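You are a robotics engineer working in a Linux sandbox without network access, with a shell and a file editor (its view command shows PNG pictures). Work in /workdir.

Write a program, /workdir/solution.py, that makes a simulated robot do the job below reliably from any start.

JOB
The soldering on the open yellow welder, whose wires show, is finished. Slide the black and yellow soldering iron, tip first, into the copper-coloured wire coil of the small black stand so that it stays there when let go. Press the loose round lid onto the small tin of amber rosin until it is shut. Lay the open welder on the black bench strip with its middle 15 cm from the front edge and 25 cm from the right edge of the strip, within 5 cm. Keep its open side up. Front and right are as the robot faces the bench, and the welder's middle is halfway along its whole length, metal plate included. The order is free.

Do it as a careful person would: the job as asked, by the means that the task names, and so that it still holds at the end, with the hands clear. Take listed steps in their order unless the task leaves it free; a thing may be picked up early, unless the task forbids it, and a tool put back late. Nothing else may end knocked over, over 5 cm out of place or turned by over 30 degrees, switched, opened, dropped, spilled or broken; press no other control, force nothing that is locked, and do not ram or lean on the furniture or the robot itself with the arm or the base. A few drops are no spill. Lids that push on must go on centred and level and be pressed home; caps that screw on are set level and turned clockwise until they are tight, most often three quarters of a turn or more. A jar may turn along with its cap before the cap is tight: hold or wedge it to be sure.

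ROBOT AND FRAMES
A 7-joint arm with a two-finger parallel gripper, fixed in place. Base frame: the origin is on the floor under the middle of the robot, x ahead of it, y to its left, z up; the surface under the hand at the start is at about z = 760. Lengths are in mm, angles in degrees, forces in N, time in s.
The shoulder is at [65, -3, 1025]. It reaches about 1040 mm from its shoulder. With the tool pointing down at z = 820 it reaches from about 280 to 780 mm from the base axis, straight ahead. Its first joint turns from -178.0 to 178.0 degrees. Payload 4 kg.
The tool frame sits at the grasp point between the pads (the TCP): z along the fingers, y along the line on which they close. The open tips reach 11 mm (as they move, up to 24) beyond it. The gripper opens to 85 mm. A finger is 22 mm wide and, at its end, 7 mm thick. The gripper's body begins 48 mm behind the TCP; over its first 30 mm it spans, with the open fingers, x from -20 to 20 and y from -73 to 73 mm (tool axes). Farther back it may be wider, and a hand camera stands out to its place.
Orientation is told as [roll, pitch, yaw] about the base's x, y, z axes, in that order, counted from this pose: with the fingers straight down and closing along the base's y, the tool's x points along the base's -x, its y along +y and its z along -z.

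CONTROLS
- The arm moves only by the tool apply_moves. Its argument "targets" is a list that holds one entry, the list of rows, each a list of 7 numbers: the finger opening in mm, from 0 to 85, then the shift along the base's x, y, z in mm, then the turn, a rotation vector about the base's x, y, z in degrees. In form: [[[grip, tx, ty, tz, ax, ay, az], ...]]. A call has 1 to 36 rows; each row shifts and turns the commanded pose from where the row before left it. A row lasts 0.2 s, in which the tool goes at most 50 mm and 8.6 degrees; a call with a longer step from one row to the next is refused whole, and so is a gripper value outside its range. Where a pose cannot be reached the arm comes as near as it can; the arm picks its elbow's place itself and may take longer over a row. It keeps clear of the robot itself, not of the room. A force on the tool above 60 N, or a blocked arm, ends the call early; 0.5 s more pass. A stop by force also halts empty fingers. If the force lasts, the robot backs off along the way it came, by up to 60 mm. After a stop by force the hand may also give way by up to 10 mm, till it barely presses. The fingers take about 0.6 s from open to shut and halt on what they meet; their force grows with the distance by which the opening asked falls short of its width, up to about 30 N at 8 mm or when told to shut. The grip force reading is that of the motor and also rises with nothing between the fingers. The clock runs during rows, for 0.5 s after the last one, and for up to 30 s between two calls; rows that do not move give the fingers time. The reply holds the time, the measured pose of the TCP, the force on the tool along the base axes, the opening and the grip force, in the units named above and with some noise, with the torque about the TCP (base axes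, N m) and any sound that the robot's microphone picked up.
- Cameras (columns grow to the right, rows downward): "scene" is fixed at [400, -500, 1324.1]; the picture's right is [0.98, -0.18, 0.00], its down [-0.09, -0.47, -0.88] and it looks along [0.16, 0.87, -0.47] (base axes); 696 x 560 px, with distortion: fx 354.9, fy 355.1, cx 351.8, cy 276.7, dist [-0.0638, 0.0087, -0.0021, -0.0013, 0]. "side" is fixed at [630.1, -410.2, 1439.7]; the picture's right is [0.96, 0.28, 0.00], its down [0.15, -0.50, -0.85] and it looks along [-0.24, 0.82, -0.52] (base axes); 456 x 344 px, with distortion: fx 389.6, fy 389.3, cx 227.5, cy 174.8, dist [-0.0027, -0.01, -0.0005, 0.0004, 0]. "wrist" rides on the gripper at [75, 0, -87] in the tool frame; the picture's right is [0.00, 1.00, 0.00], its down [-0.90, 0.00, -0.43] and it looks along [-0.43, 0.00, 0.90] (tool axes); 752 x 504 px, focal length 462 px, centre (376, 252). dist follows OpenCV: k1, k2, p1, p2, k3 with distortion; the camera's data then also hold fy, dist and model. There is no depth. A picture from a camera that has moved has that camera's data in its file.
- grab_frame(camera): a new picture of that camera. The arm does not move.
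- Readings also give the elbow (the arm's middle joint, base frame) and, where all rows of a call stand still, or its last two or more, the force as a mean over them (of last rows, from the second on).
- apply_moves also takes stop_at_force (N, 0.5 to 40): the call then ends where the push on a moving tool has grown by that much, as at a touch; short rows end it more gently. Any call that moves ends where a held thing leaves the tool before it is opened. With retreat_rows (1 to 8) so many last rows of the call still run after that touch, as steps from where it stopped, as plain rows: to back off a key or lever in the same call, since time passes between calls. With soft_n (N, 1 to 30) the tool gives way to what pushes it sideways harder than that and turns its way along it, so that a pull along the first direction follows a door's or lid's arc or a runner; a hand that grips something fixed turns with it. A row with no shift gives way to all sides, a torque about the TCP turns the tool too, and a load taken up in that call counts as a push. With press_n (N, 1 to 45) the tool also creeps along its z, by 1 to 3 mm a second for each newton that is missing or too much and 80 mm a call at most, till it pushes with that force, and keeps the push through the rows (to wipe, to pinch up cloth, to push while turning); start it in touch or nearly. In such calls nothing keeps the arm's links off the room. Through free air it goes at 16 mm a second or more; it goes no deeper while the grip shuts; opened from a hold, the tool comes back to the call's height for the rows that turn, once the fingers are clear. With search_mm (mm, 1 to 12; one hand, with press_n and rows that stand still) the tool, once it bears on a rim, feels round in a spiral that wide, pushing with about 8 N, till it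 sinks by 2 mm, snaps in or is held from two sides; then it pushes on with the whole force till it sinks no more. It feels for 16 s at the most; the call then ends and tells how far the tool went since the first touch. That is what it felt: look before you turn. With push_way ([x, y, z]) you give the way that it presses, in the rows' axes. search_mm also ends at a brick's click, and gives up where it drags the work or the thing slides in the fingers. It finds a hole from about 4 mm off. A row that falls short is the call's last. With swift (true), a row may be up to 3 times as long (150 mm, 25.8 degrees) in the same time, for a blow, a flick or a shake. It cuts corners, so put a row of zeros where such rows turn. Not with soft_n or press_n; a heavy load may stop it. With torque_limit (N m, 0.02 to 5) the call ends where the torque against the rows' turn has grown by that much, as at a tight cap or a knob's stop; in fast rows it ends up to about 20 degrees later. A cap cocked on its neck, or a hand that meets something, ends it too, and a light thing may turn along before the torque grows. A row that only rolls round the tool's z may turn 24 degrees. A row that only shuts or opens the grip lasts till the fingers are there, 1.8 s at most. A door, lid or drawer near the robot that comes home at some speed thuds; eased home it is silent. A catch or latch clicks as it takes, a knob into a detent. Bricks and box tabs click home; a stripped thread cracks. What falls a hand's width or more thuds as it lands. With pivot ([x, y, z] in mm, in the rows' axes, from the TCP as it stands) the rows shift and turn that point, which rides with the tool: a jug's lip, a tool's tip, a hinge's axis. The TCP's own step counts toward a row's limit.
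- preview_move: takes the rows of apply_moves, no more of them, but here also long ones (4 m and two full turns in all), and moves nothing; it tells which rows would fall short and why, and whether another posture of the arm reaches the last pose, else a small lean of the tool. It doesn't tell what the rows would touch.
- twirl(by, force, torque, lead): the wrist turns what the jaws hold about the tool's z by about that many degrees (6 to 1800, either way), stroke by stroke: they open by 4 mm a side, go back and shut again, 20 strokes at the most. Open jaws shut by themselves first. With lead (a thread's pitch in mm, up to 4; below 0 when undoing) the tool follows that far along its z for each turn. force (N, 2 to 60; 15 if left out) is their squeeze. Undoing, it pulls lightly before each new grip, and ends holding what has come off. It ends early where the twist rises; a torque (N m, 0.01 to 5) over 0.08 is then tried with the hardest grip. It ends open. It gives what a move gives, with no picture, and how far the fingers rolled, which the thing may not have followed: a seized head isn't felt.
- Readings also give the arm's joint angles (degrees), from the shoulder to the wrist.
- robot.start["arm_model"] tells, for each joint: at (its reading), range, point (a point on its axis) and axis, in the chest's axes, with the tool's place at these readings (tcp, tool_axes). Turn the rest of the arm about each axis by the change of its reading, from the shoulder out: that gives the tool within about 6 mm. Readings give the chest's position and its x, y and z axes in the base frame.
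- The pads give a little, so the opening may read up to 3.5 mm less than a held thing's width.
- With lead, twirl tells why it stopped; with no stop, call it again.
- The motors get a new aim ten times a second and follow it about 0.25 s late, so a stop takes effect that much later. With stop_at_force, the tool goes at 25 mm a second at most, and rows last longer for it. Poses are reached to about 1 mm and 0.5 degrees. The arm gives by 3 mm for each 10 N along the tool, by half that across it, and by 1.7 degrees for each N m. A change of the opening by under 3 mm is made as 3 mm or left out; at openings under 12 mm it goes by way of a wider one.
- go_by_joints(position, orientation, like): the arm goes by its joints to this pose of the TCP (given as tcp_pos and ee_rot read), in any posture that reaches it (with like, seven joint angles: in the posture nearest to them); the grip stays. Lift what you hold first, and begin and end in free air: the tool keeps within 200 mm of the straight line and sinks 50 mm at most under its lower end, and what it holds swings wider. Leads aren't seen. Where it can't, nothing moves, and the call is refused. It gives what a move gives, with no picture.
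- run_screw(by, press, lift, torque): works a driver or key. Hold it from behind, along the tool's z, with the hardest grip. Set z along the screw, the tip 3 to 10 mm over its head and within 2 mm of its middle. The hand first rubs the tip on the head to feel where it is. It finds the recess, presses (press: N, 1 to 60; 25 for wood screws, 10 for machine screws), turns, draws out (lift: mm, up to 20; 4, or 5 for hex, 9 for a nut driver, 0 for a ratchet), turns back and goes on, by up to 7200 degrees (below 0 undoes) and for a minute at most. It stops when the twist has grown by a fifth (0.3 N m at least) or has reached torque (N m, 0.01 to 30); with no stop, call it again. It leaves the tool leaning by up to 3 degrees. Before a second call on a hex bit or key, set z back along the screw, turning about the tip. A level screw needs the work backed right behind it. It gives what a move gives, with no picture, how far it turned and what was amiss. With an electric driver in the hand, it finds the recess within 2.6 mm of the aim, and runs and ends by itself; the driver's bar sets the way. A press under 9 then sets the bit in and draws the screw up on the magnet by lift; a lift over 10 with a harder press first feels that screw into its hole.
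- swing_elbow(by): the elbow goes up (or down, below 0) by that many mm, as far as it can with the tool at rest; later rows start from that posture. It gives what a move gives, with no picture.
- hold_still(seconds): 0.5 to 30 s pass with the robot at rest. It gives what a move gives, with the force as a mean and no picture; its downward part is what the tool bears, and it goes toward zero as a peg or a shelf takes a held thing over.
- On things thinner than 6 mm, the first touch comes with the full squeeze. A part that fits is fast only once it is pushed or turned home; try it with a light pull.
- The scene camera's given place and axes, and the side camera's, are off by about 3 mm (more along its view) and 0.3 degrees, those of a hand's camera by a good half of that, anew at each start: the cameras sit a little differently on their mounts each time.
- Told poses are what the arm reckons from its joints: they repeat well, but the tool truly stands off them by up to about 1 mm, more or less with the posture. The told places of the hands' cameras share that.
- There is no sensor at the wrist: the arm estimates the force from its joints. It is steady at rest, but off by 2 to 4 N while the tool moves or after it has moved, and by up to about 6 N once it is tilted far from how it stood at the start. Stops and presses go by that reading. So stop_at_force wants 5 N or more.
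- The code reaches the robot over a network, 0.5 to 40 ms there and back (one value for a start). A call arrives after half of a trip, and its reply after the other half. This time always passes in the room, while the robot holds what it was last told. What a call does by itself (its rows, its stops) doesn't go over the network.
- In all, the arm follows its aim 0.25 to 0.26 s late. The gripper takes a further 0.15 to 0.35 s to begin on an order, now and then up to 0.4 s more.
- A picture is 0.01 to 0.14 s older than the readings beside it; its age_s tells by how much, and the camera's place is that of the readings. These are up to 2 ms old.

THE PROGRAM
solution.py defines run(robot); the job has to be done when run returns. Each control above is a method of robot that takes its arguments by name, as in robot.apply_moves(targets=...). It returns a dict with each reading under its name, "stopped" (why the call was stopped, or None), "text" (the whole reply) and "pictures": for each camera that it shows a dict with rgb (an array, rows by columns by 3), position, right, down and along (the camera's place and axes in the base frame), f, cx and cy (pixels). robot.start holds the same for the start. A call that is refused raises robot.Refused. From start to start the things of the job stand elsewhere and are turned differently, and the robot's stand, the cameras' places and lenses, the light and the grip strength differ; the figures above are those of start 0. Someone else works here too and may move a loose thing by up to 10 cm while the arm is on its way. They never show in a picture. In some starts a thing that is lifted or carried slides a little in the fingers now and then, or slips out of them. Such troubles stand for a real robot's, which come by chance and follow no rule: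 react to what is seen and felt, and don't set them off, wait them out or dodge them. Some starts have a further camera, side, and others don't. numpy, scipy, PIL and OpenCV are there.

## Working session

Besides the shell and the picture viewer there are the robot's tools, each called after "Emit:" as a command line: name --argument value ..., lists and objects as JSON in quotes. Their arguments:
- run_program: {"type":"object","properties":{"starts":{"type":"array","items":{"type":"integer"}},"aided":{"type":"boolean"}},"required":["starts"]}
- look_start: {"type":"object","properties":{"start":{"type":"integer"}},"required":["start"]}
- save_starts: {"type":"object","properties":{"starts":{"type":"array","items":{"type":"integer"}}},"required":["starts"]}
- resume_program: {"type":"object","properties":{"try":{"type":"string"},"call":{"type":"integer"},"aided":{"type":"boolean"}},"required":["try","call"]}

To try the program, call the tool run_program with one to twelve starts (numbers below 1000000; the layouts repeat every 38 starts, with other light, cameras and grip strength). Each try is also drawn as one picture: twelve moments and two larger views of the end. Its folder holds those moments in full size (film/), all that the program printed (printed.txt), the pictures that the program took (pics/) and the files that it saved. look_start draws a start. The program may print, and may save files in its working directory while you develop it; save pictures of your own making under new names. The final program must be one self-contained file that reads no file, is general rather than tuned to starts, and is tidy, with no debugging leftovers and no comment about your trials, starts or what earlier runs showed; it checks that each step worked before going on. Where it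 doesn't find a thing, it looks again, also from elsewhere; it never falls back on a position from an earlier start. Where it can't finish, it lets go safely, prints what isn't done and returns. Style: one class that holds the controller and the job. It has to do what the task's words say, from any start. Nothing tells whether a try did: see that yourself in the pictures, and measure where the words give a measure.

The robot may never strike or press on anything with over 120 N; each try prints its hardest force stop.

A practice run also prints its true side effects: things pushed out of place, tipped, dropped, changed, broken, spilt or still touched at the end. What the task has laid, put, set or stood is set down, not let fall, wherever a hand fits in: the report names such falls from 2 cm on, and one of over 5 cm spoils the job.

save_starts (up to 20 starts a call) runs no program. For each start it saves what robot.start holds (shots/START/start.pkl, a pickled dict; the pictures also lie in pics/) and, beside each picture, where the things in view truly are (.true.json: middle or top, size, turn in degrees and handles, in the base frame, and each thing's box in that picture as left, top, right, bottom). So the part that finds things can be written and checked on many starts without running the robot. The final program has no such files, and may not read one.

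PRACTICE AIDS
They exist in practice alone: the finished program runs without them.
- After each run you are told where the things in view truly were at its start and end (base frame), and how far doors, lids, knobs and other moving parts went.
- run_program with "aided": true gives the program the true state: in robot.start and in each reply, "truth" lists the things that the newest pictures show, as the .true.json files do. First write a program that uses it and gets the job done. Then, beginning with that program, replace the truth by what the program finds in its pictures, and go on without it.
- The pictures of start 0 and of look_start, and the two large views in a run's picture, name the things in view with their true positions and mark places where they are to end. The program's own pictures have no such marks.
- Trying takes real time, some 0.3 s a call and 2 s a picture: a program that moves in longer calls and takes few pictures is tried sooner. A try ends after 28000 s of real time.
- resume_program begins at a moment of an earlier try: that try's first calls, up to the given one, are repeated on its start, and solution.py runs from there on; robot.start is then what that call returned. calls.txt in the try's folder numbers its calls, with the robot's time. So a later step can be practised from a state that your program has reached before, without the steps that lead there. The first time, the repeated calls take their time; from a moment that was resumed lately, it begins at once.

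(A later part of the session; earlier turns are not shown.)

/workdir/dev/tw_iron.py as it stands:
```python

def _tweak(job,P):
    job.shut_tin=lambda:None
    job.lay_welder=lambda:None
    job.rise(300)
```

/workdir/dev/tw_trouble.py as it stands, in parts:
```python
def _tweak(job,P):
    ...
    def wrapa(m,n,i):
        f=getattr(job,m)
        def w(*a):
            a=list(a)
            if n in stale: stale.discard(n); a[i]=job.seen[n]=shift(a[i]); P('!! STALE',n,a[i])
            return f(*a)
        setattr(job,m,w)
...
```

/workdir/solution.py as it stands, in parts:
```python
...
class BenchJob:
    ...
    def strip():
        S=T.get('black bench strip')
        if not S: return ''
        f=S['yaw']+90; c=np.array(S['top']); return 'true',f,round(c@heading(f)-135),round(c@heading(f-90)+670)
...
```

```bash
cd /workdir/dev; sed -n 330,700p main.py
```

```text
        pixels = self.pixels(view, np.vstack(curves) + shifts[:, None])
        slope = self.sample(right, pixels) * normals[:, 0] + self.sample(down, pixels) * normals[:, 1]
        return np.minimum(np.abs(slope), 0.18).mean(1)

    def edges_near(self, view, channels, curves, reach):
        """For each point of the curves: the edge within reach pixels, its normal and weight."""
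        points, tangents, normals = self.traced(view, curves)
        offsets = np.arange(-reach - 1, reach + 1.1, 0.5)
        probes = points[:, None] + offsets[:, None] * normals[:, None]
        energy = 0.0
        for channel in channels:
            profile = np.mean([self.sample(view[channel], probes + k * tangents[:, None], np.nan)
                               for k in (-1.5, 0, 1.5)], axis=0)
            energy = energy + gaussian_filter1d(profile, 1.5, order=1, mode="nearest") ** 2
        slope = np.nan_to_num(np.sqrt(energy))
        peak = (slope * np.exp(-0.5 * (offsets / reach) ** 2))[:, 2:-2].argmax(1) + 2
        before, at, after = (slope[np.arange(len(points)), peak + k] for k in (-1, 0, 1))
        fine = np.clip((before - after) / np.minimum(before - 2 * at + after, -1e-9), -2, 2) / 4
        return points + (offsets[peak] + fine)[:, None] * normals, normals, np.minimum(at / 0.045, 1)

    def misses(self, view, curves, edges):
        found, normals, weights = edges
        return ((self.pixels(view, np.vstack(curves)) - found) * normals).sum(1) * weights

    def fit(self, views, name, guess, doubt, reaches=(10, 6, 3, 2, 2)):
        """Fit a thing's outline; doubt tells how far each number of the guess may be off.

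        Returns the pose and the share of the visible outline that lies on an edge.
        """
        outline, channels = OUTLINES[name]

        def errors(pose, edges):
            return np.concatenate([self.misses(view, outline(pose, view["eye"]), found)
                                   for view, found in zip(views, edges)])

        def cost(pose, edges, scale):
            error = errors(pose, edges) / scale
            return np.r_[np.sign(error) * np.sqrt(np.log1p(error ** 2)), (pose - guess) / doubt]

        pose = guess
        for reach in reaches:
            edges = [self.edges_near(view, channels, outline(pose, view["eye"]), reach) for view in views]
            pose = least_squares(cost, pose, args=(edges, reach / 4), max_nfev=30).x
        weights = np.concatenate([found[2] for found in edges])
        hits = (weights > 0.8) & (np.abs(errors(pose, edges)) < 1.0)
        return pose, hits.sum() / max((weights > 0).sum(), len(weights) / 2)

    def fit_circle(self, view, name, guess):
        """Fit the lid's top or the tin's rim, level at the guessed height and near the guess."""
        shifts = lattice(*[np.arange(-14, 14, 0.35)] * 2, (0,))
        shift = shifts[self.edge_scores(view, OUTLINES[name][0](guess, view["eye"]), shifts).argmax()]
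        return self.fit([view], name, guess + np.r_[shift, 0, 0], (3, 3, 0.1, 0.01, 0.01), (2, 2))

    def calibrate(self, views):
        """Correct the wrist camera's place by where the open finger pads show."""
        pads = [[view["tcp"] + edge @ view["tool"].T for edge in PAD_EDGES] for view in views]
        shifts = lattice(*[np.arange(-span, span, 0.6) for span in (5.5, 5.5, 7)])
        scores = sum(self.edge_scores(view, curves, -shifts @ view["tool"].T)
                     for view, curves in zip(views, pads))
        shift = shifts[scores.argmax()]

        def shifted(by):
            return [dict(view, eye=view["eye"] + view["tool"] @ by) for view in views]

        def errors(by, edges):
            return np.concatenate([self.misses(*each) for each in zip(shifted(by), pads, edges)])

        for _ in range(2):
            edges = [self.edges_near(view, ("grey",), curves, 2) for view, curves in zip(shifted(shift), pads)]
            shift = least_squares(errors, shift, args=(edges,), loss="soft_l1", f_scale=0.3).x
        self.camera_shift = shift

    # ------------------------------------------------------------ motion

    @staticmethod
    def require(condition, trouble):
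        if not condition:
            raise RuntimeError(trouble)

    def note(self, reply):
        """Take over the readings of a reply."""
        self.tcp = np.array(reply["tcp_pos"], float)
        self.axes = Rotation.from_euler("xyz", reply["ee_rot"], degrees=True).as_matrix() * [-1, 1, -1]
        self.aim = self.tcp, self.axes
        self.width = reply["gripper_width"]
        self.snapped |= "snap" in str(reply.get("heard"))
        return reply

    def run_rows(self, rows, **options):
        rows = [[float(value) for value in (self.opening, *row)] for row in rows]
        return self.note(self.robot.apply_moves(targets=[rows], **options))

    @staticmethod
    def change(start, end):
        """The shift and the turn from one tool pose to another."""
        return np.r_[end[0] - start[0], Rotation.from_matrix(end[1] @ start[1].T).as_rotvec(degrees=True)]

    def move(self, tcp, axes, step=40.0, touch=None, via=()):
        """Go in straight lines. With touch (N), stop at a touch; tells whether there was one."""
        poses, rows = [self.aim, *via, (tcp, axes), (tcp, axes)], []
        for change in map(self.change, poses, poses[1:]):
            count = 1 + int(max(np.linalg.norm(change[:3]) / step, np.linalg.norm(change[3:]) / 7.5))
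            rows += [change / count] * count
        options = {"stop_at_force": touch} if touch else {}
        for first in range(0, len(rows), 36):
            reply = self.run_rows(rows[first:first + 36], **options)
            self.check_hold(reply)
            if "robot's body" in str(reply["stopped"]) and step > 6:
                # Slower rows give the elbow time to swing aside.
                return self.move(tcp, axes, step / 3, touch)
            if reply["stopped"]:
                self.require(touch, "the arm met something")
                return True
        miss = self.change((tcp, axes), self.aim)
        if any(key.startswith("out of reach") for key in reply):
            self.aim = tcp, axes
            self.require(np.linalg.norm(miss) < 4, "a pose was out of reach")
        elif np.linalg.norm(miss) < 2.5:
            # Most of a small miss is the arm's scatter rather than an offset of the commanded pose.
            self.aim = tcp + miss[:3] / 3, Rotation.from_rotvec(miss[3:] / 3, degrees=True).as_matrix() @ axes
        return False

    def feel(self, tcp, axes, step):
        """Move until a touch. The force reading jumps as the arm sets off, so it has to repeat."""
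        return self.move(tcp, axes, step, touch=7) and self.move(tcp, axes, min(step, 2), touch=11)

    def settle(self, tcp, axes, tolerance):
        """Trim the pose until the TCP is over the given one to within the tolerance."""
        for _ in range(8):
            self.move(tcp, axes, 15)
            if apart(tcp, self.tcp) < tolerance and abs(tcp[2] - self.tcp[2]) < 1:
                break

    def rise(self, height):
        if self.tcp[2] < BENCH + height - 5:
            self.move(np.r_[self.tcp[:2], BENCH + height], self.axes, 25)

    def press_down(self, force, rows):
        self.run_rows(np.zeros((rows, 6)), press_n=force, push_way=[0, 0, -1])

    def set_opening(self, opening):
        self.opening = opening
        self.run_rows(np.zeros((1, 6)))

    def reachable(self, *poses):
        rows = [[float(value) for value in (self.opening, *self.change(start, end))]
                for start, end in zip((self.aim, *poses), poses)]
        return not self.robot.preview_move(targets=[rows]).get("would fall short")

    @staticmethod
    def wrist_offset(tcp, axes):
        return tcp - WRIST_TO_TCP * axes[:, 2] - SHOULDER

    def look_from(self, eye, azimuth, tilt):
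        """Take a picture from about there, with the elbow up and away from the post on the left."""
        axes = hand_axes(azimuth, tilt)
        tcp = eye - axes @ [75, 0, -87]
        wrist = self.wrist_offset(tcp, axes)
        outward, radius = azimuth_of(wrist), np.hypot(*wrist[:2])
        farthest = np.sqrt((WRIST_REACH - 25) ** 2 - wrist[2] ** 2)
        tcp = tcp + heading(outward) * (np.clip(radius, 240, farthest) - radius)
        if self.opening < 85:
            self.set_opening(85)
        if self.tcp[2] < BENCH + 150:
            inward = -heading(azimuth_of(self.tcp - SHOULDER))
            stretched = np.linalg.norm(self.wrist_offset(self.tcp, self.axes)) > 650
            self.move(np.r_[self.tcp[:2], BENCH + 170] + 40 * stretched * inward, self.axes)
        angles = Rotation.from_matrix(axes * [-1, 1, -1]).as_euler("xyz", degrees=True)
        lean = max(outward - 65, 0)
        posture = np.r_[outward - 1.5 * lean, 15 + 0.4 * lean, -1.5 * lean, 100, 0, 50, wrap(azimuth - outward)]
        try:
            reply = self.note(self.robot.go_by_joints(position=tcp.tolist(), orientation=angles.tolist(),
                                                      like=posture.tolist()))
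            self.require(not reply["stopped"], "the arm met something")
            self.run_rows(np.zeros((1, 6)))
        except self.robot.Refused:
            if self.reachable((tcp, axes)):
                self.move(tcp, axes, 25)
        return self.look()

    # ------------------------------------------------------------ finding things

    def on_bench(self, right, back, height=0.0):
        """The point so far to the right of the robot and behind the strip's front edge."""
        azimuth, front, _ = self.strip
        return right * heading(azimuth - 90) + (front + back) * heading(azimuth) + (BENCH + height) * UP

    def find_strip(self, views):
        """The strip as two long parallel edges with the dark between them, or None."""
        cell = 3.0
        span = np.arange(-1000, 1000, cell)
        ground = np.stack(np.meshgrid(span, span, BENCH, indexing="ij"), -1)[:, :, 0]
        grey = np.log(np.clip(self.colour_at(views, "grey", ground), 0.9, 3))
        slopes = np.nan_to_num(np.stack(np.gradient(grey), -1))
        strong = np.linalg.norm(slopes, axis=-1) > 0.1
        points, slopes = ground[strong][:, :2], slopes[strong]
        best, best_score = None, 10.0
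        for azimuth in np.arange(-135, 135, 0.25):
            normal = heading(azimuth)[:2]
            steps = np.histogram(points @ normal, 330, (0, 330 * cell), weights=slopes @ normal)[0]
            steps = np.convolve(steps, [1, 1.1, 1], "same")
            front = steps[:220].argmin()
            back = front + 50 + steps[front + 50:front + 135].argmax()
            score = np.sqrt(max(-steps[front], 0) * max(steps[back], 0))
            if score > best_score:
                best, best_score = (azimuth, cell * (front + 0.5), cell * (back + 0.5)), score
        self.last_score = best_score
        return best

    def find_right_edge(self):
        """Look along the strip at a slant, so that it hides the dark frame below its end."""
        azimuth, front, back = self.strip
        for start in (60, 160, 280, -100):
            view = self.look_from(self.on_bench(start, (back - front) / 2, 340), azimuth - 70, 55)
            rights = np.arange(start + 120, start + 620, 2.0)
            ground = np.array([self.on_bench(rights[:, None], behind)
                               for behind in np.linspace(15, back - front - 15, 40)])
            grey = np.log(np.clip(self.colour_at([view], "grey", ground), 0.5, 3))
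            steps = np.nan_to_num(grey[:, 4:] - grey[:, :-4])
            across = np.percentile(steps, 45, axis=0)
            self.last_score = across.max()
            if across.max() > 0.2:
                first = np.argmax(across > max(0.2, 0.4 * across.max()))
                return rights[first + 2 + across[first:first + 6].argmax()]
        raise RuntimeError("the right edge of the strip was not found")

    def survey(self, behind, aim, stagger=0.0):
        """Look along the bench and note where the things of the job lie.

        The camera is so far behind the front edge, and looks at the line that is aim behind it.
        """
        azimuth, views = self.strip[0], []
        tilt = 25 + np.degrees(np.arctan2(aim - behind, 440))
        for right in (240, 25, -190, -405):
            eye = self.on_bench(right + stagger, behind, 440)
            views.append(self.look_from(eye, azimuth + wrap(azimuth_of(eye) - azimuth) / 3, tilt))
        for name in PATTERNS:
            pose = self.search(views, name, self.on_bench(-90, 180), 680)
            if pose is not None:
                self.seen[name] = pose
        return views

    def find_bench(self):
        """Find the strip and the things and calibrate the camera, unless that has been done."""
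        if self.camera_shift.any():
            return
        start, views = azimuth_of(self.tcp - SHOULDER), []
        for turn, radius in ((0, 500), (-30, 540), (30, 540), (-70, 500), (70, 500)):
            eye = np.r_[SHOULDER[:2], BENCH + 440] + radius * heading(start + turn)
            views.append(self.look_from(eye, start + turn, 24))
            self.strip = self.find_strip(views)
            if self.strip is not None:
                break
        self.require(self.strip is not None, "the black strip was not found")
        views = self.survey(130, 175)
        self.strip = self.find_strip(views) or self.strip
        self.calibrate(views)
        if "tin" not in self.seen:      # in glare it may have passed for the lid
            self.survey(240, 110)

    def look_at(self, point, lean=6.0, height=310.0):
        """A picture of a place; lean moves the camera from above it towards the front."""
        azimuth = self.strip[0] + wrap(azimuth_of(point) - self.strip[0]) / 3
        eye = np.r_[point[:2], BENCH + height] - height * np.tan(np.radians(lean)) * heading(azimuth)
        return self.look_from(eye, azimuth, lean + 18)

    def locate(self, name):
        """Look closely at a thing where it was last seen, else search the bench for it."""
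        sweeps = [(240, 110, 0), (50, 150, 70), (160, 300, 70)]
        for sweep in (None, *(sweeps[::-1] if name == "welder" else sweeps)):
            if sweep:
                self.survey(*sweep)
            for lean in (6, 14, -6):
                if name not in self.seen:
                    break
                rough = self.seen.pop(name)
                view = self.look_at(rough, lean)
                pose = self.search([view], name, rough, 170)
                self.seen[name] = rough if pose is None else pose
                if pose is not None and apart(pose, rough) < 35:
                    return pose, view
            self.seen.pop(name, None)
        raise RuntimeError(f"the {name} was not found")

    # ------------------------------------------------------------ handling things

    @staticmethod
    def points_of(name, pose):
        parts = [inside for _, inside, _ in PATTERNS[name]]
        return placed(pose, np.vstack(parts + [STAND_FOOT] if name == "stand" else parts))

    def others(self, ignored):
        """Points on the things of the job that are not ignored, and one at the robot's foot."""
        return np.vstack([np.zeros(3), *[self.points_of(name, pose)
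                                         for name, pose in self.seen.items() if name not in ignored]])

    def clearance(self, points, *ignored):
        """The distance from these points to the nearest other thing."""
        return cdist(points, self.others(ignored)).min()

    def room(self, tcp, axes, *ignored):
        """The clearance of the hand in this tool pose and on the way down to it."""
        points = (self.others(ignored) - tcp - lattice((0,), (0,), range(0, 90, 10))[:, None]) @ axes
        points[..., 1] = np.abs(points[..., 1])
        return min(np.linalg.norm(points - np.clip(points, *box), axis=-1).min()
                   for box in hand_boxes(85 if self.held else self.opening))

    def choose(self, poses, *ignored):
        """The first of these tool poses that is clear of other things and can be come down to."""
        for tcp, axes in sorted(poses, key=lambda pose: -min(self.room(*pose, *ignored), 20)):
            if (self.room(tcp, axes, *ignored) > 3 and np.linalg.norm(self.wrist_offset(tcp, axes)) < WRIST_REACH
                    and self.reachable((tcp + 60 * UP, axes), (tcp, axes))):
                return tcp, axes
        raise RuntimeError(f"the hand cannot get at the {ignored[0]}")

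    def hover(self, tcp, axes, above):
        """Bring the empty hand over a tool pose, keeping above the things on the bench."""
        self.move(np.r_[tcp[:2], max(BENCH + 125, tcp[2] + above)], axes)
        self.move(tcp + above * UP, axes, 25)

    def take(self, name, pose, tcp, axes, widths, opening=0.0, slack=3.0):
        """Come down round a thing and grip it; its width tells whether that worked."""
        self.feel(tcp, axes, 5)
        self.require(self.tcp[2] < tcp[2] + slack, f"a finger came down on something at the {name}")
        self.set_opening(opening)
        self.require(widths[0] < self.width < widths[1], f"the fingers missed the {name}")
        self.held, self.held_width, self.seen[name] = name, self.width, pose
        self.hold_as(pose)

    def hold_as(self, pose):
        """Note that the held thing now has this pose."""
        inverse = axes_of(pose).T
        self.grasp = inverse @ (self.tcp - pose[:3]), inverse @ self.axes

    def held_pose(self):
        axes = self.axes @ self.grasp[1].T
        return np.r_[self.tcp - axes @ self.grasp[0], azimuth_of(axes[:, 0]),
                     np.degrees(np.arcsin(axes[2, 0]))]

    def tool_for(self, pose, lift=0.0):
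        """The tool pose that gives the held thing this pose, or one so much higher."""
        return placed(pose, self.grasp[0]) + lift * UP, axes_of(pose) @ self.grasp[1]

    def carry(self, pose, lift=0.0, step=20.0):
        self.move(*self.tool_for(pose, lift), step)

    def check_hold(self, reply):
        empty = self.width < max(self.held_width - 8, self.opening + 1)
        if self.held and (empty or "left the tool" in str(reply["stopped"])):
            name, self.held = self.held, None
            self.seen[name] = np.r_[self.held_pose()[:2], self.seen[name][2:]]
            raise RuntimeError(f"the {name} slipped out of the fingers")

    def release(self):
        self.held = None
        self.set_opening(min(85, self.width + 28))
        self.move(self.tcp + 55 * UP, self.axes, 15)

    def free_place(self, name, wanted):
        """The resting pose on the strip nearest to the wanted one that is clear of other things."""
        azimuth, front, back = self.strip
        height, elevation = RESTING[name]
        for shift in sorted(lattice(*[range(-240, 241, 20)] * 2), key=np.linalg.norm):
            pose = np.r_[wanted[:2] + shift, BENCH + height, wanted[3], elevation]
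            points = self.points_of(name, pose)
            depths = points @ heading(azimuth)
            if (front + 25 < depths.min() and depths.max() < back - 10 and 400 < apart(pose, SHOULDER) < 690
                    and self.clearance(points, name) > 45):
                return pose
        return np.r_[wanted[:2], BENCH + height, wanted[3], elevation]
```

```bash
cd /workdir/dev; sed -n 700,1060p main.py
```

```text
    def lay_down(self, pose):
        """Carry the held thing over a resting pose, lower it until it touches, and let go."""
        self.carry(pose, max(self.held_pose()[2] - pose[2], 15), step=30)
        self.feel(*self.tool_for(pose, -1.5), 5)
        self.seen[self.held] = pose
        self.release()

    def let_go(self):
        """After a step that failed: set down what is held and take the hand away."""
        try:
            if self.held:
                self.lay_down(self.free_place(self.held, self.seen[self.held]))
        except (RuntimeError, self.robot.Refused):
            if self.held:
                self.feel(np.r_[self.tcp[:2], BENCH + 15], self.axes, 5)
                self.release()
        self.rise(100)

    # ------------------------------------------------------------ the tin

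    def poses_over(self, centre, depth, tilts):
        """Tool poses that put the finger ends, depth beyond the TCP, round or on a point."""
        outward, poses = azimuth_of(centre - SHOULDER), []
        for tilt, turn in itertools.product(tilts, (0, -30, 30, -60, 60, -90, 90)):
            axes = hand_axes(outward + turn, tilt)
            poses.append((centre - axes @ [-min(tilt / 2, 8), 0, depth] + tilt / 15 * UP, axes))
        return poses

    def measure_lid(self):
        """The lid's pose with its height and slope, from a wide and a near picture."""
        rough, wide = self.locate("lid")
        near = self.look_at(rough, -20, 240)
        guess, score = self.match([wide, near], "lid", np.r_[rough[:3] + 9 * UP, 0, 0], (6, 6, 15, 0, 0))
        fits = [self.fit([wide, near], "lid", np.r_[guess[:3], azimuth, 0], (5, 5, 5, 0.01, 3))
                for azimuth in (0, 45, 90, 135)]
        lid, share = max(fits, key=lambda fit: fit[1])
        del self.seen["lid"]
        self.require(score > 0.4 and share > 0.4, "the lid could not be measured")
        lid[4] = max(abs(pose[4]) for pose, _ in fits)
        self.seen["lid"] = lid
        return lid

    def take_lid(self, lid, tilts):
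        """Grip the lid. It is sighted as the tin will be, so that the camera's errors cancel."""
        flat = lid[2] < BENCH + 12
        top = np.r_[lid[:2], BENCH + 8 if flat else lid[2] - 1]
        tcp, axes = self.choose(self.poses_over(top - 8 * UP, LID_GRIP + 8, tilts), "lid")
        lid = np.r_[top, azimuth_of(axes[:, 0]), 0]
        behind = tcp - SIGHT_BEHIND * heading(lid[3])
        self.hover(behind if self.room(behind + SIGHT_ABOVE * UP, axes, "lid") > 10 else tcp, axes, SIGHT_ABOVE)
        if flat:
            found, share = self.fit_circle(self.look(), "lid", lid)
            self.require(share > 0.45, "the lid has been moved")
            lid[:2], tcp = found[:2], tcp + np.r_[found[:2] - top[:2], 0]
        self.move(tcp + 30 * UP, axes)
        self.take("lid", lid, tcp, axes, (61, 70))
        self.hold_as(lid + np.r_[((self.tcp - lid[:3]) @ axes[:, 1]) * axes[:, 1], 0, 0])

    def sight_tin(self, tin, azimuth):
        """With the lid in hand, get the tin into view just ahead of it and measure its rim."""
        def view_from(behind, height):
            pose = np.r_[tin[:2] - behind * heading(azimuth)[:2], BENCH + height, azimuth, 0]
            start = self.held_pose()
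            if self.clearance(np.linspace(start[:3], pose[:3], 40), "lid", "tin", "iron") < 65:
                self.carry(start, BENCH + 115 - start[2])
                self.carry(pose, max(115 - height, 0))
            if self.clearance(pose[None, :3], "lid", "tin", "iron") > 60:
                self.carry(pose)
            return self.look()

        for behind in (None, 30, 105, -45):
            if behind is not None:
                found = self.search([view_from(behind, 135)], "tin", tin, 130)
                if found is None:
                    continue
                tin = found
            view = view_from(SIGHT_BEHIND, RESTING["tin"][0] + SIGHT_ABOVE)
            rim, share = self.fit_circle(view, "tin", tin)
            if share > 0.5:
                self.seen["tin"] = rim
                return rim, view
        del self.seen["tin"]
        raise RuntimeError("the tin is no longer where it was")

    def lid_shows_at(self, view):
        """Where the held lid shows, in the tool frame. This changes when it slides or tips."""
        return (self.fit_circle(view, "lid", self.held_pose())[0][:3] - self.tcp) @ self.axes

    def hook_lid(self, rim, depth):
        """Hook the lid's near side over the rim and level it while pushing, which centres the tin."""
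        def tool(gap, height, slope):
            skirt = np.r_[placed(rim, (-TIN_RADIUS - gap, 0, height)), rim[3], slope]
            return self.tool_for(np.r_[placed(skirt, (LID_RADIUS - 1, 0, 8)), skirt[3:]])

        self.move(*tool(4, max(12, self.held_pose()[2] - rim[2] - 30), 12), 20)
        self.settle(*tool(4, 5, 12), 0.9)
        hooked = [tool(gap, -depth, slope) for gap, slope in ((4, 12), (4, 12), (-3, 12), (-3.5, 8),
                                                              (-4, 5), (-4.5, 2.5), (-4.5, 0))]
        self.move(*tool(-3.8, -depth, 0), 3, via=hooked)

    def put_lid_on(self, tin):
        """Set the lid over the rim; where it lands on the rim instead, lift it and aim anew."""
        gripped = self.lid_shows_at(self.look())
        self.move(self.tcp + 30 * UP, self.axes, 8)
        tilt = np.degrees(np.arcsin(self.axes[2, 0]))
        _, axes = self.choose(self.poses_over(tin[:3], LID_GRIP + 8, (tilt,)), "tin", "lid")
        azimuth = azimuth_of(axes[:, 0])
        for _ in range(min(4, len(self.hook_depths))):
            tin, view = self.sight_tin(tin, azimuth)
            self.require(apart(self.lid_shows_at(view), gripped) < 2, "the lid has slid in the fingers")
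            self.snapped = False
            self.hook_lid(np.r_[tin[:2], BENCH + RESTING["tin"][0], azimuth, 0], self.hook_depths.pop())
            self.press_down(8, 4)
            lid = self.held_pose()
            above = lid[2] - BENCH - SHUT_HEIGHT
            if self.snapped or (-5 < above < 2.7 and apart(self.lid_shows_at(self.look()), gripped) < 2):
                self.seen["lid"] = lid
                self.release()
                return
            self.settle(*self.tool_for(lid, 14), 2)
        raise RuntimeError("the lid does not go over the rim")

    def press_lid(self, lid):
        """Press on the middle of the lid with the shut fingers; its snap or height tells the outcome."""
        self.opening = 0
        tcp, axes = self.choose(self.poses_over(np.r_[lid[:2], BENCH + SHUT_HEIGHT], 24, (0, 12, 24)),
                                "lid", "tin")
        self.hover(tcp, axes, 8)
        self.press_down(8, 6)
        self.require(self.tcp[2] > tcp[2] - 4, "the fingers missed the lid")
        if self.tcp[2] < tcp[2] + 3.5:      # any higher, and it lies on top of the rim
            self.press_down(45, 12)
        self.lid_state = "home" if self.snapped or self.tcp[2] < tcp[2] + 0.6 else "jammed"
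        self.move(self.tcp + 70 * UP, self.axes, 15)

    @staticmethod
    def sits_on_tin(lid):
        above = lid[2] - BENCH - SHUT_HEIGHT
        return above > -4 and above + LID_RADIUS * np.sin(np.radians(lid[4])) < 5

    def is_shut(self, lid):
        return self.lid_state == "home" and abs(lid[2] - BENCH - SHUT_HEIGHT) < 5 and lid[4] < 7

    def shut_tin(self):
        lid = self.measure_lid()
        if self.is_shut(lid):
            return
        if self.lid_state != "loose" or not self.sits_on_tin(lid):
            self.lid_state = "loose"
            self.require(self.hook_depths, "the lid will not go on")
            if lid[2] > BENCH + 12:
                self.take_lid(lid, (0, 12, 24))
                self.move(self.tcp + 30 * UP, self.axes, 8)
                self.lay_down(self.free_place("lid", self.seen["lid"]))
                lid = self.measure_lid()
            tin, _ = self.locate("tin")
            self.take_lid(lid, [tilt for tilt, radius in ((0, 705), (12, 765), (24, np.inf))
                                if apart(tin, SHOULDER) < radius])
            self.put_lid_on(tin)
            lid = self.measure_lid()
            self.require(self.snapped or self.sits_on_tin(lid), "the lid lies askew")
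        self.press_lid(lid)
        self.require(self.is_shut(self.measure_lid()), "the lid is not home")

    # ------------------------------------------------------------ the iron

    @staticmethod
    def iron_at(mouth, depth, slope=COIL_SLOPE + 1.5):
        """The iron's pose on the line through the coil's mouth, with its tip so deep in."""
        line = np.r_[mouth[:4], slope]
        return np.r_[placed(line, (depth - IRON_TIP) * X), line[3:]]

    def measure_mouth(self, views, rough):
        mouth, share = self.fit(views, "stand", rough, (4, 4, 0.6, 0.25, 0.01))
        self.require(share > 0.45, "the mouth of the coil could not be measured")
        self.seen["stand"] = mouth
        return mouth

    def iron_in_coil(self):
        """Look at the stand: its pose, and the pose and depth of an iron that sticks in it."""
        mouth, view = self.locate("stand")
        guess, score = max((self.match([view], "iron", self.iron_at(mouth, depth, -30), (6, 3, 0, 4, 0))
                            for depth in range(88, 10, -12)), key=lambda found: found[1])
        if score > 0.25:
            iron, share = self.fit([view], "iron", guess, (3, 3, 3, 2, 2))
            along, *across = (mouth[:3] - iron[:3]) @ axes_of(iron)
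            if share > 0.35 and np.hypot(*across) < 10 and along < IRON_TIP and iron[4] < -15:
                self.seen["iron"] = iron
                return mouth, iron, IRON_TIP - along
        return mouth, None, 0.0

    def measure_iron(self):
        """The pose of the loose iron. After a fall it may lean on something."""
        rough, view = self.locate("iron")
        iron, share = self.fit([view], "iron", rough, (3, 3, 1, 2, 1))
        if share > 0.78:
            return iron
        views = [view, self.look_at(rough, -20)]
        guess, _ = max((self.match(views, "iron", np.r_[rough[:2], BENCH + height, rough[3], slope], (9, 9, 6, 6, 5))
                        for height, slope in ((13, 2), (27, 11), (40, 20), (22, -10), (40, -21))),
                       key=lambda found: found[1])
        return self.fit(views, "iron", guess, (3, 3, 3, 2, 3))[0]

    def take_iron(self, iron, least_share=0.62):
        """Grip the handle. Tells whether the grip is full and lets the camera see the tip."""
        poses, flat = [], abs(iron[4]) < 8
        for along in (IRON_GRIP, 9, -68):
            for turn, slant in ((0, 54.5), (0, 25), (0, 0), (180, 0), (180, 25)):
                axes = hand_axes(iron[3] + turn, min(slant + (-iron[4] if turn else iron[4]), 60))
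                lowest = 24 * abs(axes[2, 2]) + 11 * abs(axes[2, 0])
                tcp = placed(iron, [along - (0 if slant > 50 else 4), 0, 10])
                poses.append((np.r_[tcp[:2], max(tcp[2], BENCH + lowest)], axes))
        self.opening = 48 if self.clearance(poses[0][0][None], "iron") > 90 else 32
        tcp, axes = self.choose(poses, "iron")
        self.hover(tcp, axes, 35)
        found, share = self.fit([self.look()], "iron", iron, (3, 3, 1, 2, 1))
        self.require(share > least_share and apart(found, iron) < 6, "the iron has been moved")
        self.take("iron", found, tcp + np.r_[found[:2] - iron[:2], 0], axes, (16, 28), slack=12)
        return axes is poses[0][1] and flat and self.tcp[2] < tcp[2] + 3

    def lay_iron_ready(self, iron, mouth):
        """Draw the held iron away from the stand and lay it where it can be gripped well."""
        clear = iron + np.r_[30 * heading(azimuth_of(iron - mouth)), 0, 0]
        self.carry(clear, 3, step=6)
        self.carry(clear, 100, step=10)
        handy = np.r_[mouth[:3] + 260 * heading(self.strip[0] - 90), self.strip[0] + 95]
        self.lay_down(self.free_place("iron", handy))

    def measure_held_iron(self, view):
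        """Note how the iron sits in the fingers, searching more widely if it has slid."""
        expected = self.held_pose()
        iron, share = self.fit([view], "iron", expected, (3, 3, 3, 1, 3))
        if share < 0.7:
            guess, _ = self.match([view], "iron", expected, (9, 0, 9, 0, 12))
            fits = [self.fit([view], "iron", guess + [0, 0, 0, 0, turn], (3, 3, 3, 1, 3)) for turn in (0, -4, 4)]
            iron, share = max([(iron, share), *fits], key=lambda fit: fit[1])
        self.hold_as(iron)
        self.require(share > 0.6, "the iron has shifted in the fingers")

    def aim_iron(self, mouth):
        """Measure iron and coil from either side of the stand, then point the tip at the mouth."""
        start = self.held_pose()
        self.carry(start, 30, step=8)
        self.measure_held_iron(self.look())
        tip = np.r_[placed(start, IRON_TIP * X)[:2], BENCH + 112, start[3]]
        self.carry(self.iron_at(tip, 0))
        near = np.sign((tip[:3] - mouth[:3]) @ heading(mouth[3] + 90)) or 1
        views = []
        for side in (near, -near, near, -near):
            over = mouth[:3] + 20 * heading(mouth[3]) + 48 * side * heading(mouth[3] + 90) + 40 * UP
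            self.carry(self.iron_at(np.r_[over, mouth[3]], 0))
            view = self.look()
            found = self.search([view], "stand", mouth, 130)
            self.require(found is not None, "the stand is no longer where it was")
            views = (views if apart(found, mouth) < 5 else []) + [view] * int(apart(found, mouth) < 15)
            mouth = self.seen["stand"] = found
            if len(views) == 2:
                break
        self.require(len(views) == 2, "the stand keeps moving")
        mouth = self.measure_mouth(views, self.match(views, "stand", mouth, (3, 3, 0, 4, 0))[0])
        self.measure_held_iron(views[-1])
        self.carry(self.iron_at(mouth, -32))
        self.measure_held_iron(self.look())
        self.settle(*self.tool_for(self.iron_at(mouth, -10)), 1.0)
        return mouth

    def slide_iron(self, mouth, depths):
        """Slide the iron in by stages. The light stand gives way unfelt, so the camera watches it."""
        before = mouth
        for depth in depths:
            touched = self.feel(*self.tool_for(self.iron_at(mouth, depth)), 5)
            now, score = self.match([self.look()], "stand", before, (12, 4, 0, 0, 0))
            if score < 0.3 or apart(now, before) > 7 or (touched and depth < depths[-1]):
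                self.carry(self.iron_at(mouth, -32), step=6)
                self.carry(self.iron_at(mouth, -32), 25)
                raise RuntimeError("the iron did not go into the coil")
            before = self.seen["stand"] = now
        self.seen["iron"] = self.held_pose()
        self.release()

    def stow_iron(self):
        full = IRON_TIP - IRON_COLLAR - 1.5
        mouth, iron, depth = self.iron_in_coil()
        if depth > full - 12:
            return
        if iron is not None:
            self.take_iron(iron, least_share=0.35)
        else:
            self.seen.setdefault("iron", mouth)     # leaning on the stand, it escapes a survey
            iron = self.measure_iron()
            if not self.take_iron(iron):
                self.lay_iron_ready(iron, mouth)
                raise RuntimeError("the iron had to be laid down for a better grip")
            mouth, depth = self.aim_iron(mouth), -32
        self.slide_iron(mouth, [stage for stage in (14, 34, 60, full) if stage > depth])
        self.require(self.iron_in_coil()[2] > full - 12, "the iron does not sit in the coil")
        self.rise(290)      # above the loop of its cord

    # ------------------------------------------------------------ the welder

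    def lay_welder(self):
        if self.right_edge is None:
            self.right_edge = self.find_right_edge()
        goal = self.on_bench(self.right_edge - GOAL_FROM_RIGHT, GOAL_FROM_FRONT, RESTING["welder"][0])
        welder, _ = self.locate("welder")
        if apart(welder, goal) < 24:
            return
        places = [np.r_[goal + shift, welder[3] + turn, 0] for turn in (0, -20, 20, -45, 45)
                  for shift in (np.zeros(3), *arc(0, X, Y, 18, 0, 315, 8))]
        place = max(places, key=lambda pose: min(self.clearance(self.points_of("welder", pose), "welder"), 45))
        cage = placed(welder, [-32, WELDER_AXIS, -1])
        tcp, axes = self.choose([(cage, hand_axes(welder[3] + turn, tilt))
                                 for turn in (0, 180) for tilt in (15, 30, 0, 45)], "welder")
        self.hover(tcp, axes, 65)
        found, score = self.match([self.look()], "welder", welder, (8, 8, 0, 4, 0))
        self.require(score > 0.45 and apart(found, welder) < 7, "the welder has been moved")
        self.take("welder", welder, tcp, axes, (59.5, 72), opening=58)
        path = np.vstack([self.points_of("welder", pose) for pose in np.linspace(welder, place, 12)])
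        self.carry(welder, 22 if self.clearance(path, "welder") > 40 else 45, step=8)
        self.lay_down(place)
        welder, _ = self.locate("welder")
        self.require(apart(welder, goal) < 24, "the welder is off its place")

    # ------------------------------------------------------------ the job

    def attempt(self, step, tries):
        """Run a step until it works, and tell whether it did. Each step looks before it acts."""
        for _ in range(tries):
            try:
                self.find_bench()
                step()
                return True
            except (RuntimeError, self.robot.Refused) as error:
                print(f"Setback: {error}.")
            try:
                self.let_go()
            except (RuntimeError, self.robot.Refused) as error:
                print(f"Setback while letting go: {error}.")
        return False

    def run(self):
        """Do the three steps; if one of them fails, go through all of them once more."""
        steps = {"the rosin tin is not shut": self.shut_tin,
                 "the soldering iron is not in its stand": self.stow_iron,
                 "the open welder is not in its place": self.lay_welder}
        for tries in (10, 3):
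            undone = [lack for lack, step in steps.items() if not self.attempt(step, tries)]
            if not undone:
                print("Done: the tin is shut, the iron is in its stand and the welder is in its place.")
                return
        for lack in undone:
            print(f"Not done: {lack}.")


def run(robot):
    BenchJob(robot).run()
```

```bash
cd /workdir/dev; cat lg.sh; ls /workdir /workdir/runs 2>/dev/null | tail -30; ./lg.sh 029_start78 '.' 170 | tail -45
```

```text
#!/bin/bash
# lg.sh run pattern
for f in /workdir/runs/$1*/log.txt; do echo "== $(basename $(dirname $f))"; grep -E "$2" $f | sed -e 's/apply //' -e 's/  */ /g' -e 's/stopped in row [0-9]*: the force on the tool.*a /touch /' | cut -c1-${3:-150}; done
023_start54
023_start55
023_start56
023_start57
023_start58
023_start59
024_start51
025_start57
026_start51
027_start57
028_start60
028_start61
028_start62
028_start63
028_start64
028_start65
028_start66
028_start67
028_start68
028_start69
029_start70
029_start71
029_start72
029_start73
029_start74
029_start75
029_start76
029_start77
029_start78
029_start79
98 138.9 x0.9 take/feel/move [492.8 266.3 782.6] F [-1. 0.5 -1.8] w 48.4 q [ 2 75 -21 54 -20 91 136]
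99 140.2 x1.8 take_iron/take/set_opening [492.8 266.2 782.9] F [-0.9 0.2 -1. ] w 20.4 q [ 2 75 -21 54 -20 91 136]
!! STALE stand [336.4 448.3 836. 43.3 -35. ]
100 141.7 x3.0 aim_iron/carry/move [492.9 265.9 812.1] F [-0.6 -0.5 -5.1] w 20.4 q [ 2 72 -22 55 -20 93 134]
 pic 24 _run_code/stow_iron/aim_iron
 fit iron [462.8 288.1 802.5 144.2 1.7] 0.86 err [ 0.2 0.2 0.6 0.2 -0.3]
102 144.5 x3.0 aim_iron/carry/move [469.1 284.3 958.4] F [-0.3 -1. -2.7] w 20.4 q [ 14 38 -17 74 -8 78 118]
103 148.2 x3.2 aim_iron/carry/move [302.2 351.4 962.5] F [ 1.9 0.5 -2.8] w 20.4 q [ 82 10 26 118 0 34 -13]
 pic 25 _run_code/stow_iron/aim_iron
 match stand [275.8 490.4 836. 43.5 -35. ] 0.88 err [ 0.2 1.4 -0.3 -0.5 0. ]
105 150.9 x3.6 aim_iron/carry/move [176.1 462.7 962.4] F [ 1.8 0.6 -1.6] w 20.4 q [ 96 18 16 106 12 41 -46]
 pic 26 _run_code/stow_iron/aim_iron
 match stand [277.1 489.2 836. 44.4 -35. ] 1.00 err [ 1.5 0.2 -0.3 0.4 0. ]
107 152.9 x2.9 aim_iron/carry/move [245.1 391.3 962.1] F [ 0.5 1.3 -1.8] w 20.4 q [ 82 11 14 115 10 36 -33]
 pic 27 _run_code/stow_iron/aim_iron
 match stand [276.3 490.1 836. 43.6 -35. ] 0.99 err [ 0.7 1.1 -0.3 -0.4 0. ]
 match stand [276.5 490. 836. 43.4 -35. ] 0.99 err [ 0.9 0.9 -0.3 -0.6 0. ]
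 fit stand [275.1 488.3 835.5 43.5 -35. ] 0.80 err [-0.5 -0.7 -0.8 -0.5 0. ]
 fit iron [263. 408.5 930.7 43.9 -33.2] 0.78 err [ 0.3 -0.4 -1.5 4.9 0.8]
109 155.0 x3.0 aim_iron/carry/move [175.2 393.5 941.6] F [ 1.7 1.3 -3.2] w 20.4 q [ 89 11 7 119 18 35 -52]
 pic 28 _run_code/stow_iron/aim_iron
 fit iron [192.8 410.6 909.9 43.5 -33.8] 0.77 err [ 0.1 -0.4 -2.2 4.5 0.2]
111 156.5 x2.9 aim_iron/settle/move [189.2 405.8 929.3] F [ 0.8 0.5 -3. ] w 20.4 q [ 87 14 8 118 19 33 -51]
112 158.2 x2.9 slide_iron/feel/move [203.5 420.4 917.2] F [-0.9 -0.8 -3.3] w 20.4 q [ 85 18 7 117 18 31 -49]
 pic 29 _run_code/stow_iron/slide_iron
 match stand [274.8 487.5 835.5 43.5 -35. ] 0.94 err [-0.8 -1.5 -0.8 -0.5 0. ]
114 159.6 x2.5 slide_iron/feel/move [215.6 431.6 906.3] F [-0.8 0. -2.4] w 20.4 q [ 83 20 7 115 18 29 -47]
!! DROP iron [233.4 448.8 874.9 43.4 -33.3]
115 160.7 x2.9 slide_iron/feel/move [215.8 431.7 906. ] F [ 1. 0.2 -0.4] w 34.9 q [ 82 20 7 115 17 29 -46]
116 162.0 x3.2 slide_iron/feel/move [215.8 431.7 906. ] F [ 0.6 0.1 -0.3] w 0.0 q [ 82 20 7 115 17 29 -46]
117 163.5 x3.2 look_at/look_from/set_opening [215.7 431.2 905.5] F [ 1. 0.7 -0.5] w 85.3 q [ 82 20 7 115 17 29 -46]
118 164.4 x0.9 look_at/look_from/move [215.4 430.8 930.7] F [ 0.4 0.9 -2.3] w 85.3 q [ 82 17 6 113 16 34 -45]
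119 165.6 x1.3 go_by locate/look_at/look_from [232.6 437.1 959.9] F [ 0.3 0.9 -1.2] w 85.3 q [ 76 14 2 113 18 32 -38]
120 166.2 x1.0 locate/look_at/look_from [232.7 437.1 960.1] F [ 1. 1.3 -1.1] w 85.3 q [ 76 14 1 113 18 32 -37]
 pic 30 locate/look_at/look_from
 match stand [276.1 489.1 836. 45.4 -35. ] 0.95 err [ 0.1 0.5 -0.3 -0.6 0. ]
 match iron [262.8 479.2 843.8 48.3 -30. ] 0.12 err [ 24.1 29.6 -11. 1.3 -7. ]
 match iron [263.4 479.2 849.8 48.2 -30. ] 0.12 err [24.7 29.5 -5. 1.2 -7. ]
 match iron [246.6 461.4 855.8 49.1 -30. ] 0.31 err [ 7.9 11.7 1. 2.1 -7. ]
 match iron [239.3 451. 861.8 47.5 -30. ] 0.69 err [ 0.6 1.3 7. 0.5 -7. ]
 match iron [243.5 451.9 867.8 42.7 -30. ] 0.61 err [ 4.8 2.2 13. -4.3 -7. ]
 match iron [236.1 447.2 873.8 46.2 -30. ] 0.40 err [-2.6 -2.4 19. -0.8 -7. ]
 match iron [230.6 439.6 879.8 47.1 -30. ] 0.09 err [ -8.1 -10.1 25. 0.1 -7. ]
 fit iron [238. 449.4 855.3 45.9 -26.7] 0.90 err [-0.7 -0.2 0.5 -1.1 -3.7]
 iron_in_coil 45.70856469142633
```

```bash
cd /workdir/dev; sed -i 's/        def w(\*a):/        def w(*a,**k):/; s/            return f(\*a)/            return f(*a,**k)/' tw_trouble.py; cat main.py harness.py tw_iron.py > ../solution.py
```

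```text
(no output)
```

Emit:
resume_program --try "029_start78" --call 118 --aided true

```text
start 78: the program ran to its end; ended at 229 s after 48 calls; force stops 0; side effects: none; picture: runs/030_start78/film.png
truly, at the start (base frame, mm): soldering iron middle [462.0, 290.0, 773.0], turned 54.0 degrees; iron stand coil top [318.0, 530.0, 795.0], turned -136.0 degrees; rosin tin middle [270.0, 341.0, 770.0], turned 117.0 degrees; open welder middle [646.0, 330.0, 786.0], turned -34.0 degrees; black bench strip top [187.0, 527.0, 760.0], turned -45.0 degrees; iron stand middle [297.0, 509.0, 804.0], turned -45.0 degrees; short screw middle [484.0, 478.0, 762.0], turned -25.0 degrees; long-nose pliers middle [516.0, 564.0, 766.0], turned 10.0 degrees; heater plate middle [322.0, 664.0, 771.0], turned -47.0 degrees; pliers handle middle [488.0, 587.0, 766.0], turned to 0.0 degrees (shut 0.0, open 28.0); rosin tin lid middle [56.0, 580.0, 764.0], turned -45.0 degrees
truly, at the end (base frame, mm): soldering iron middle [266.0, 478.0, 840.0], turned -41.0 degrees; iron stand coil top [317.0, 532.0, 795.0], turned -134.0 degrees; rosin tin middle [272.0, 346.0, 770.0], turned 116.0 degrees; open welder middle [646.0, 330.0, 786.0], turned -34.0 degrees; black bench strip top [187.0, 527.0, 760.0], turned -45.0 degrees; rosin tin lid middle [272.0, 346.0, 779.0], turned -74.0 degrees; iron stand middle [297.0, 510.0, 804.0], turned -43.0 degrees; heater plate middle [322.0, 664.0, 771.0], turned -47.0 degrees; iron cord middle [580.0, 593.0, 1054.0]; short screw middle [484.0, 478.0, 762.0], turned -25.0 degrees; long-nose pliers middle [516.0, 564.0, 766.0], turned 10.0 degrees; pliers handle middle [488.0, 587.0, 766.0], turned to 0.0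 degrees (shut 0.0, open 28.0); heater plate middle [384.0, 700.0, 771.0], turned -45.0 degrees
truly, parts that move: pliers handle turns from 0 (shut) to 28 (open) degrees: 0 at the start, 0 to 0 on the way, 0 at the end; driver socket switch turns from -12 (shut) to 12 (open) degrees: 12 at the start, 12 to 12 on the way, 12 at the end; iron socket switch turns from -12 (shut) to 12 (open) degrees: -12 at the start, -12 to -12 on the way, -12 at the end
Done: the tin is shut, the iron is in its stand and the welder is in its place.
t 229.1 calls 48 pics 14 cpu 11
```

```bash
cd /workdir/dev; cp main.py main_ctx7.py; grep -v 'self.last_score' main.py > ../solution.py; cd ..; python -m pyflakes solution.py 2>&1 | head; python - <<'E'
import ast,re
s=open('/workdir/solution.py').read()
t=ast.parse(s)
names=set()
for n in ast.walk(t):
    if isinstance(n,(ast.FunctionDef,)): names.add(n.name)
    if isinstance(n,ast.Name) and isinstance(n.ctx,ast.Store) and n.id.isupper(): names.add(n.id)
    if isinstance(n,ast.Attribute) and isinstance(n.ctx,ast.Store): names.add(n.attr)
for n in sorted(names):
    c=len(re.findall(r'\b'+n+r'\b',s))
    if c<2: print('unused',n)
print(max(len(l) for l in s.splitlines()), len(s.splitlines()))
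for w in ('truth','open(','pickle','start ','trial','debug'): print(w,[l.strip()[:80] for l in s.splitlines() if w in l][:5])
E
```

```text
python3.13: No module named pyflakes
unused __init__
117 1053
truth []
open( []
pickle []
start  ['for start in (60, 160, 280, -100):', 'rights = np.arange(start + 120, start + 620, 2.0)', 'eye = np.r_[SHOULDER[:2], BENCH + 440] + radius * heading(start + turn)', 'views.append(self.look_from(eye, start + turn, 24))', 'start = self.held_pose()']
trial []
debug []
```

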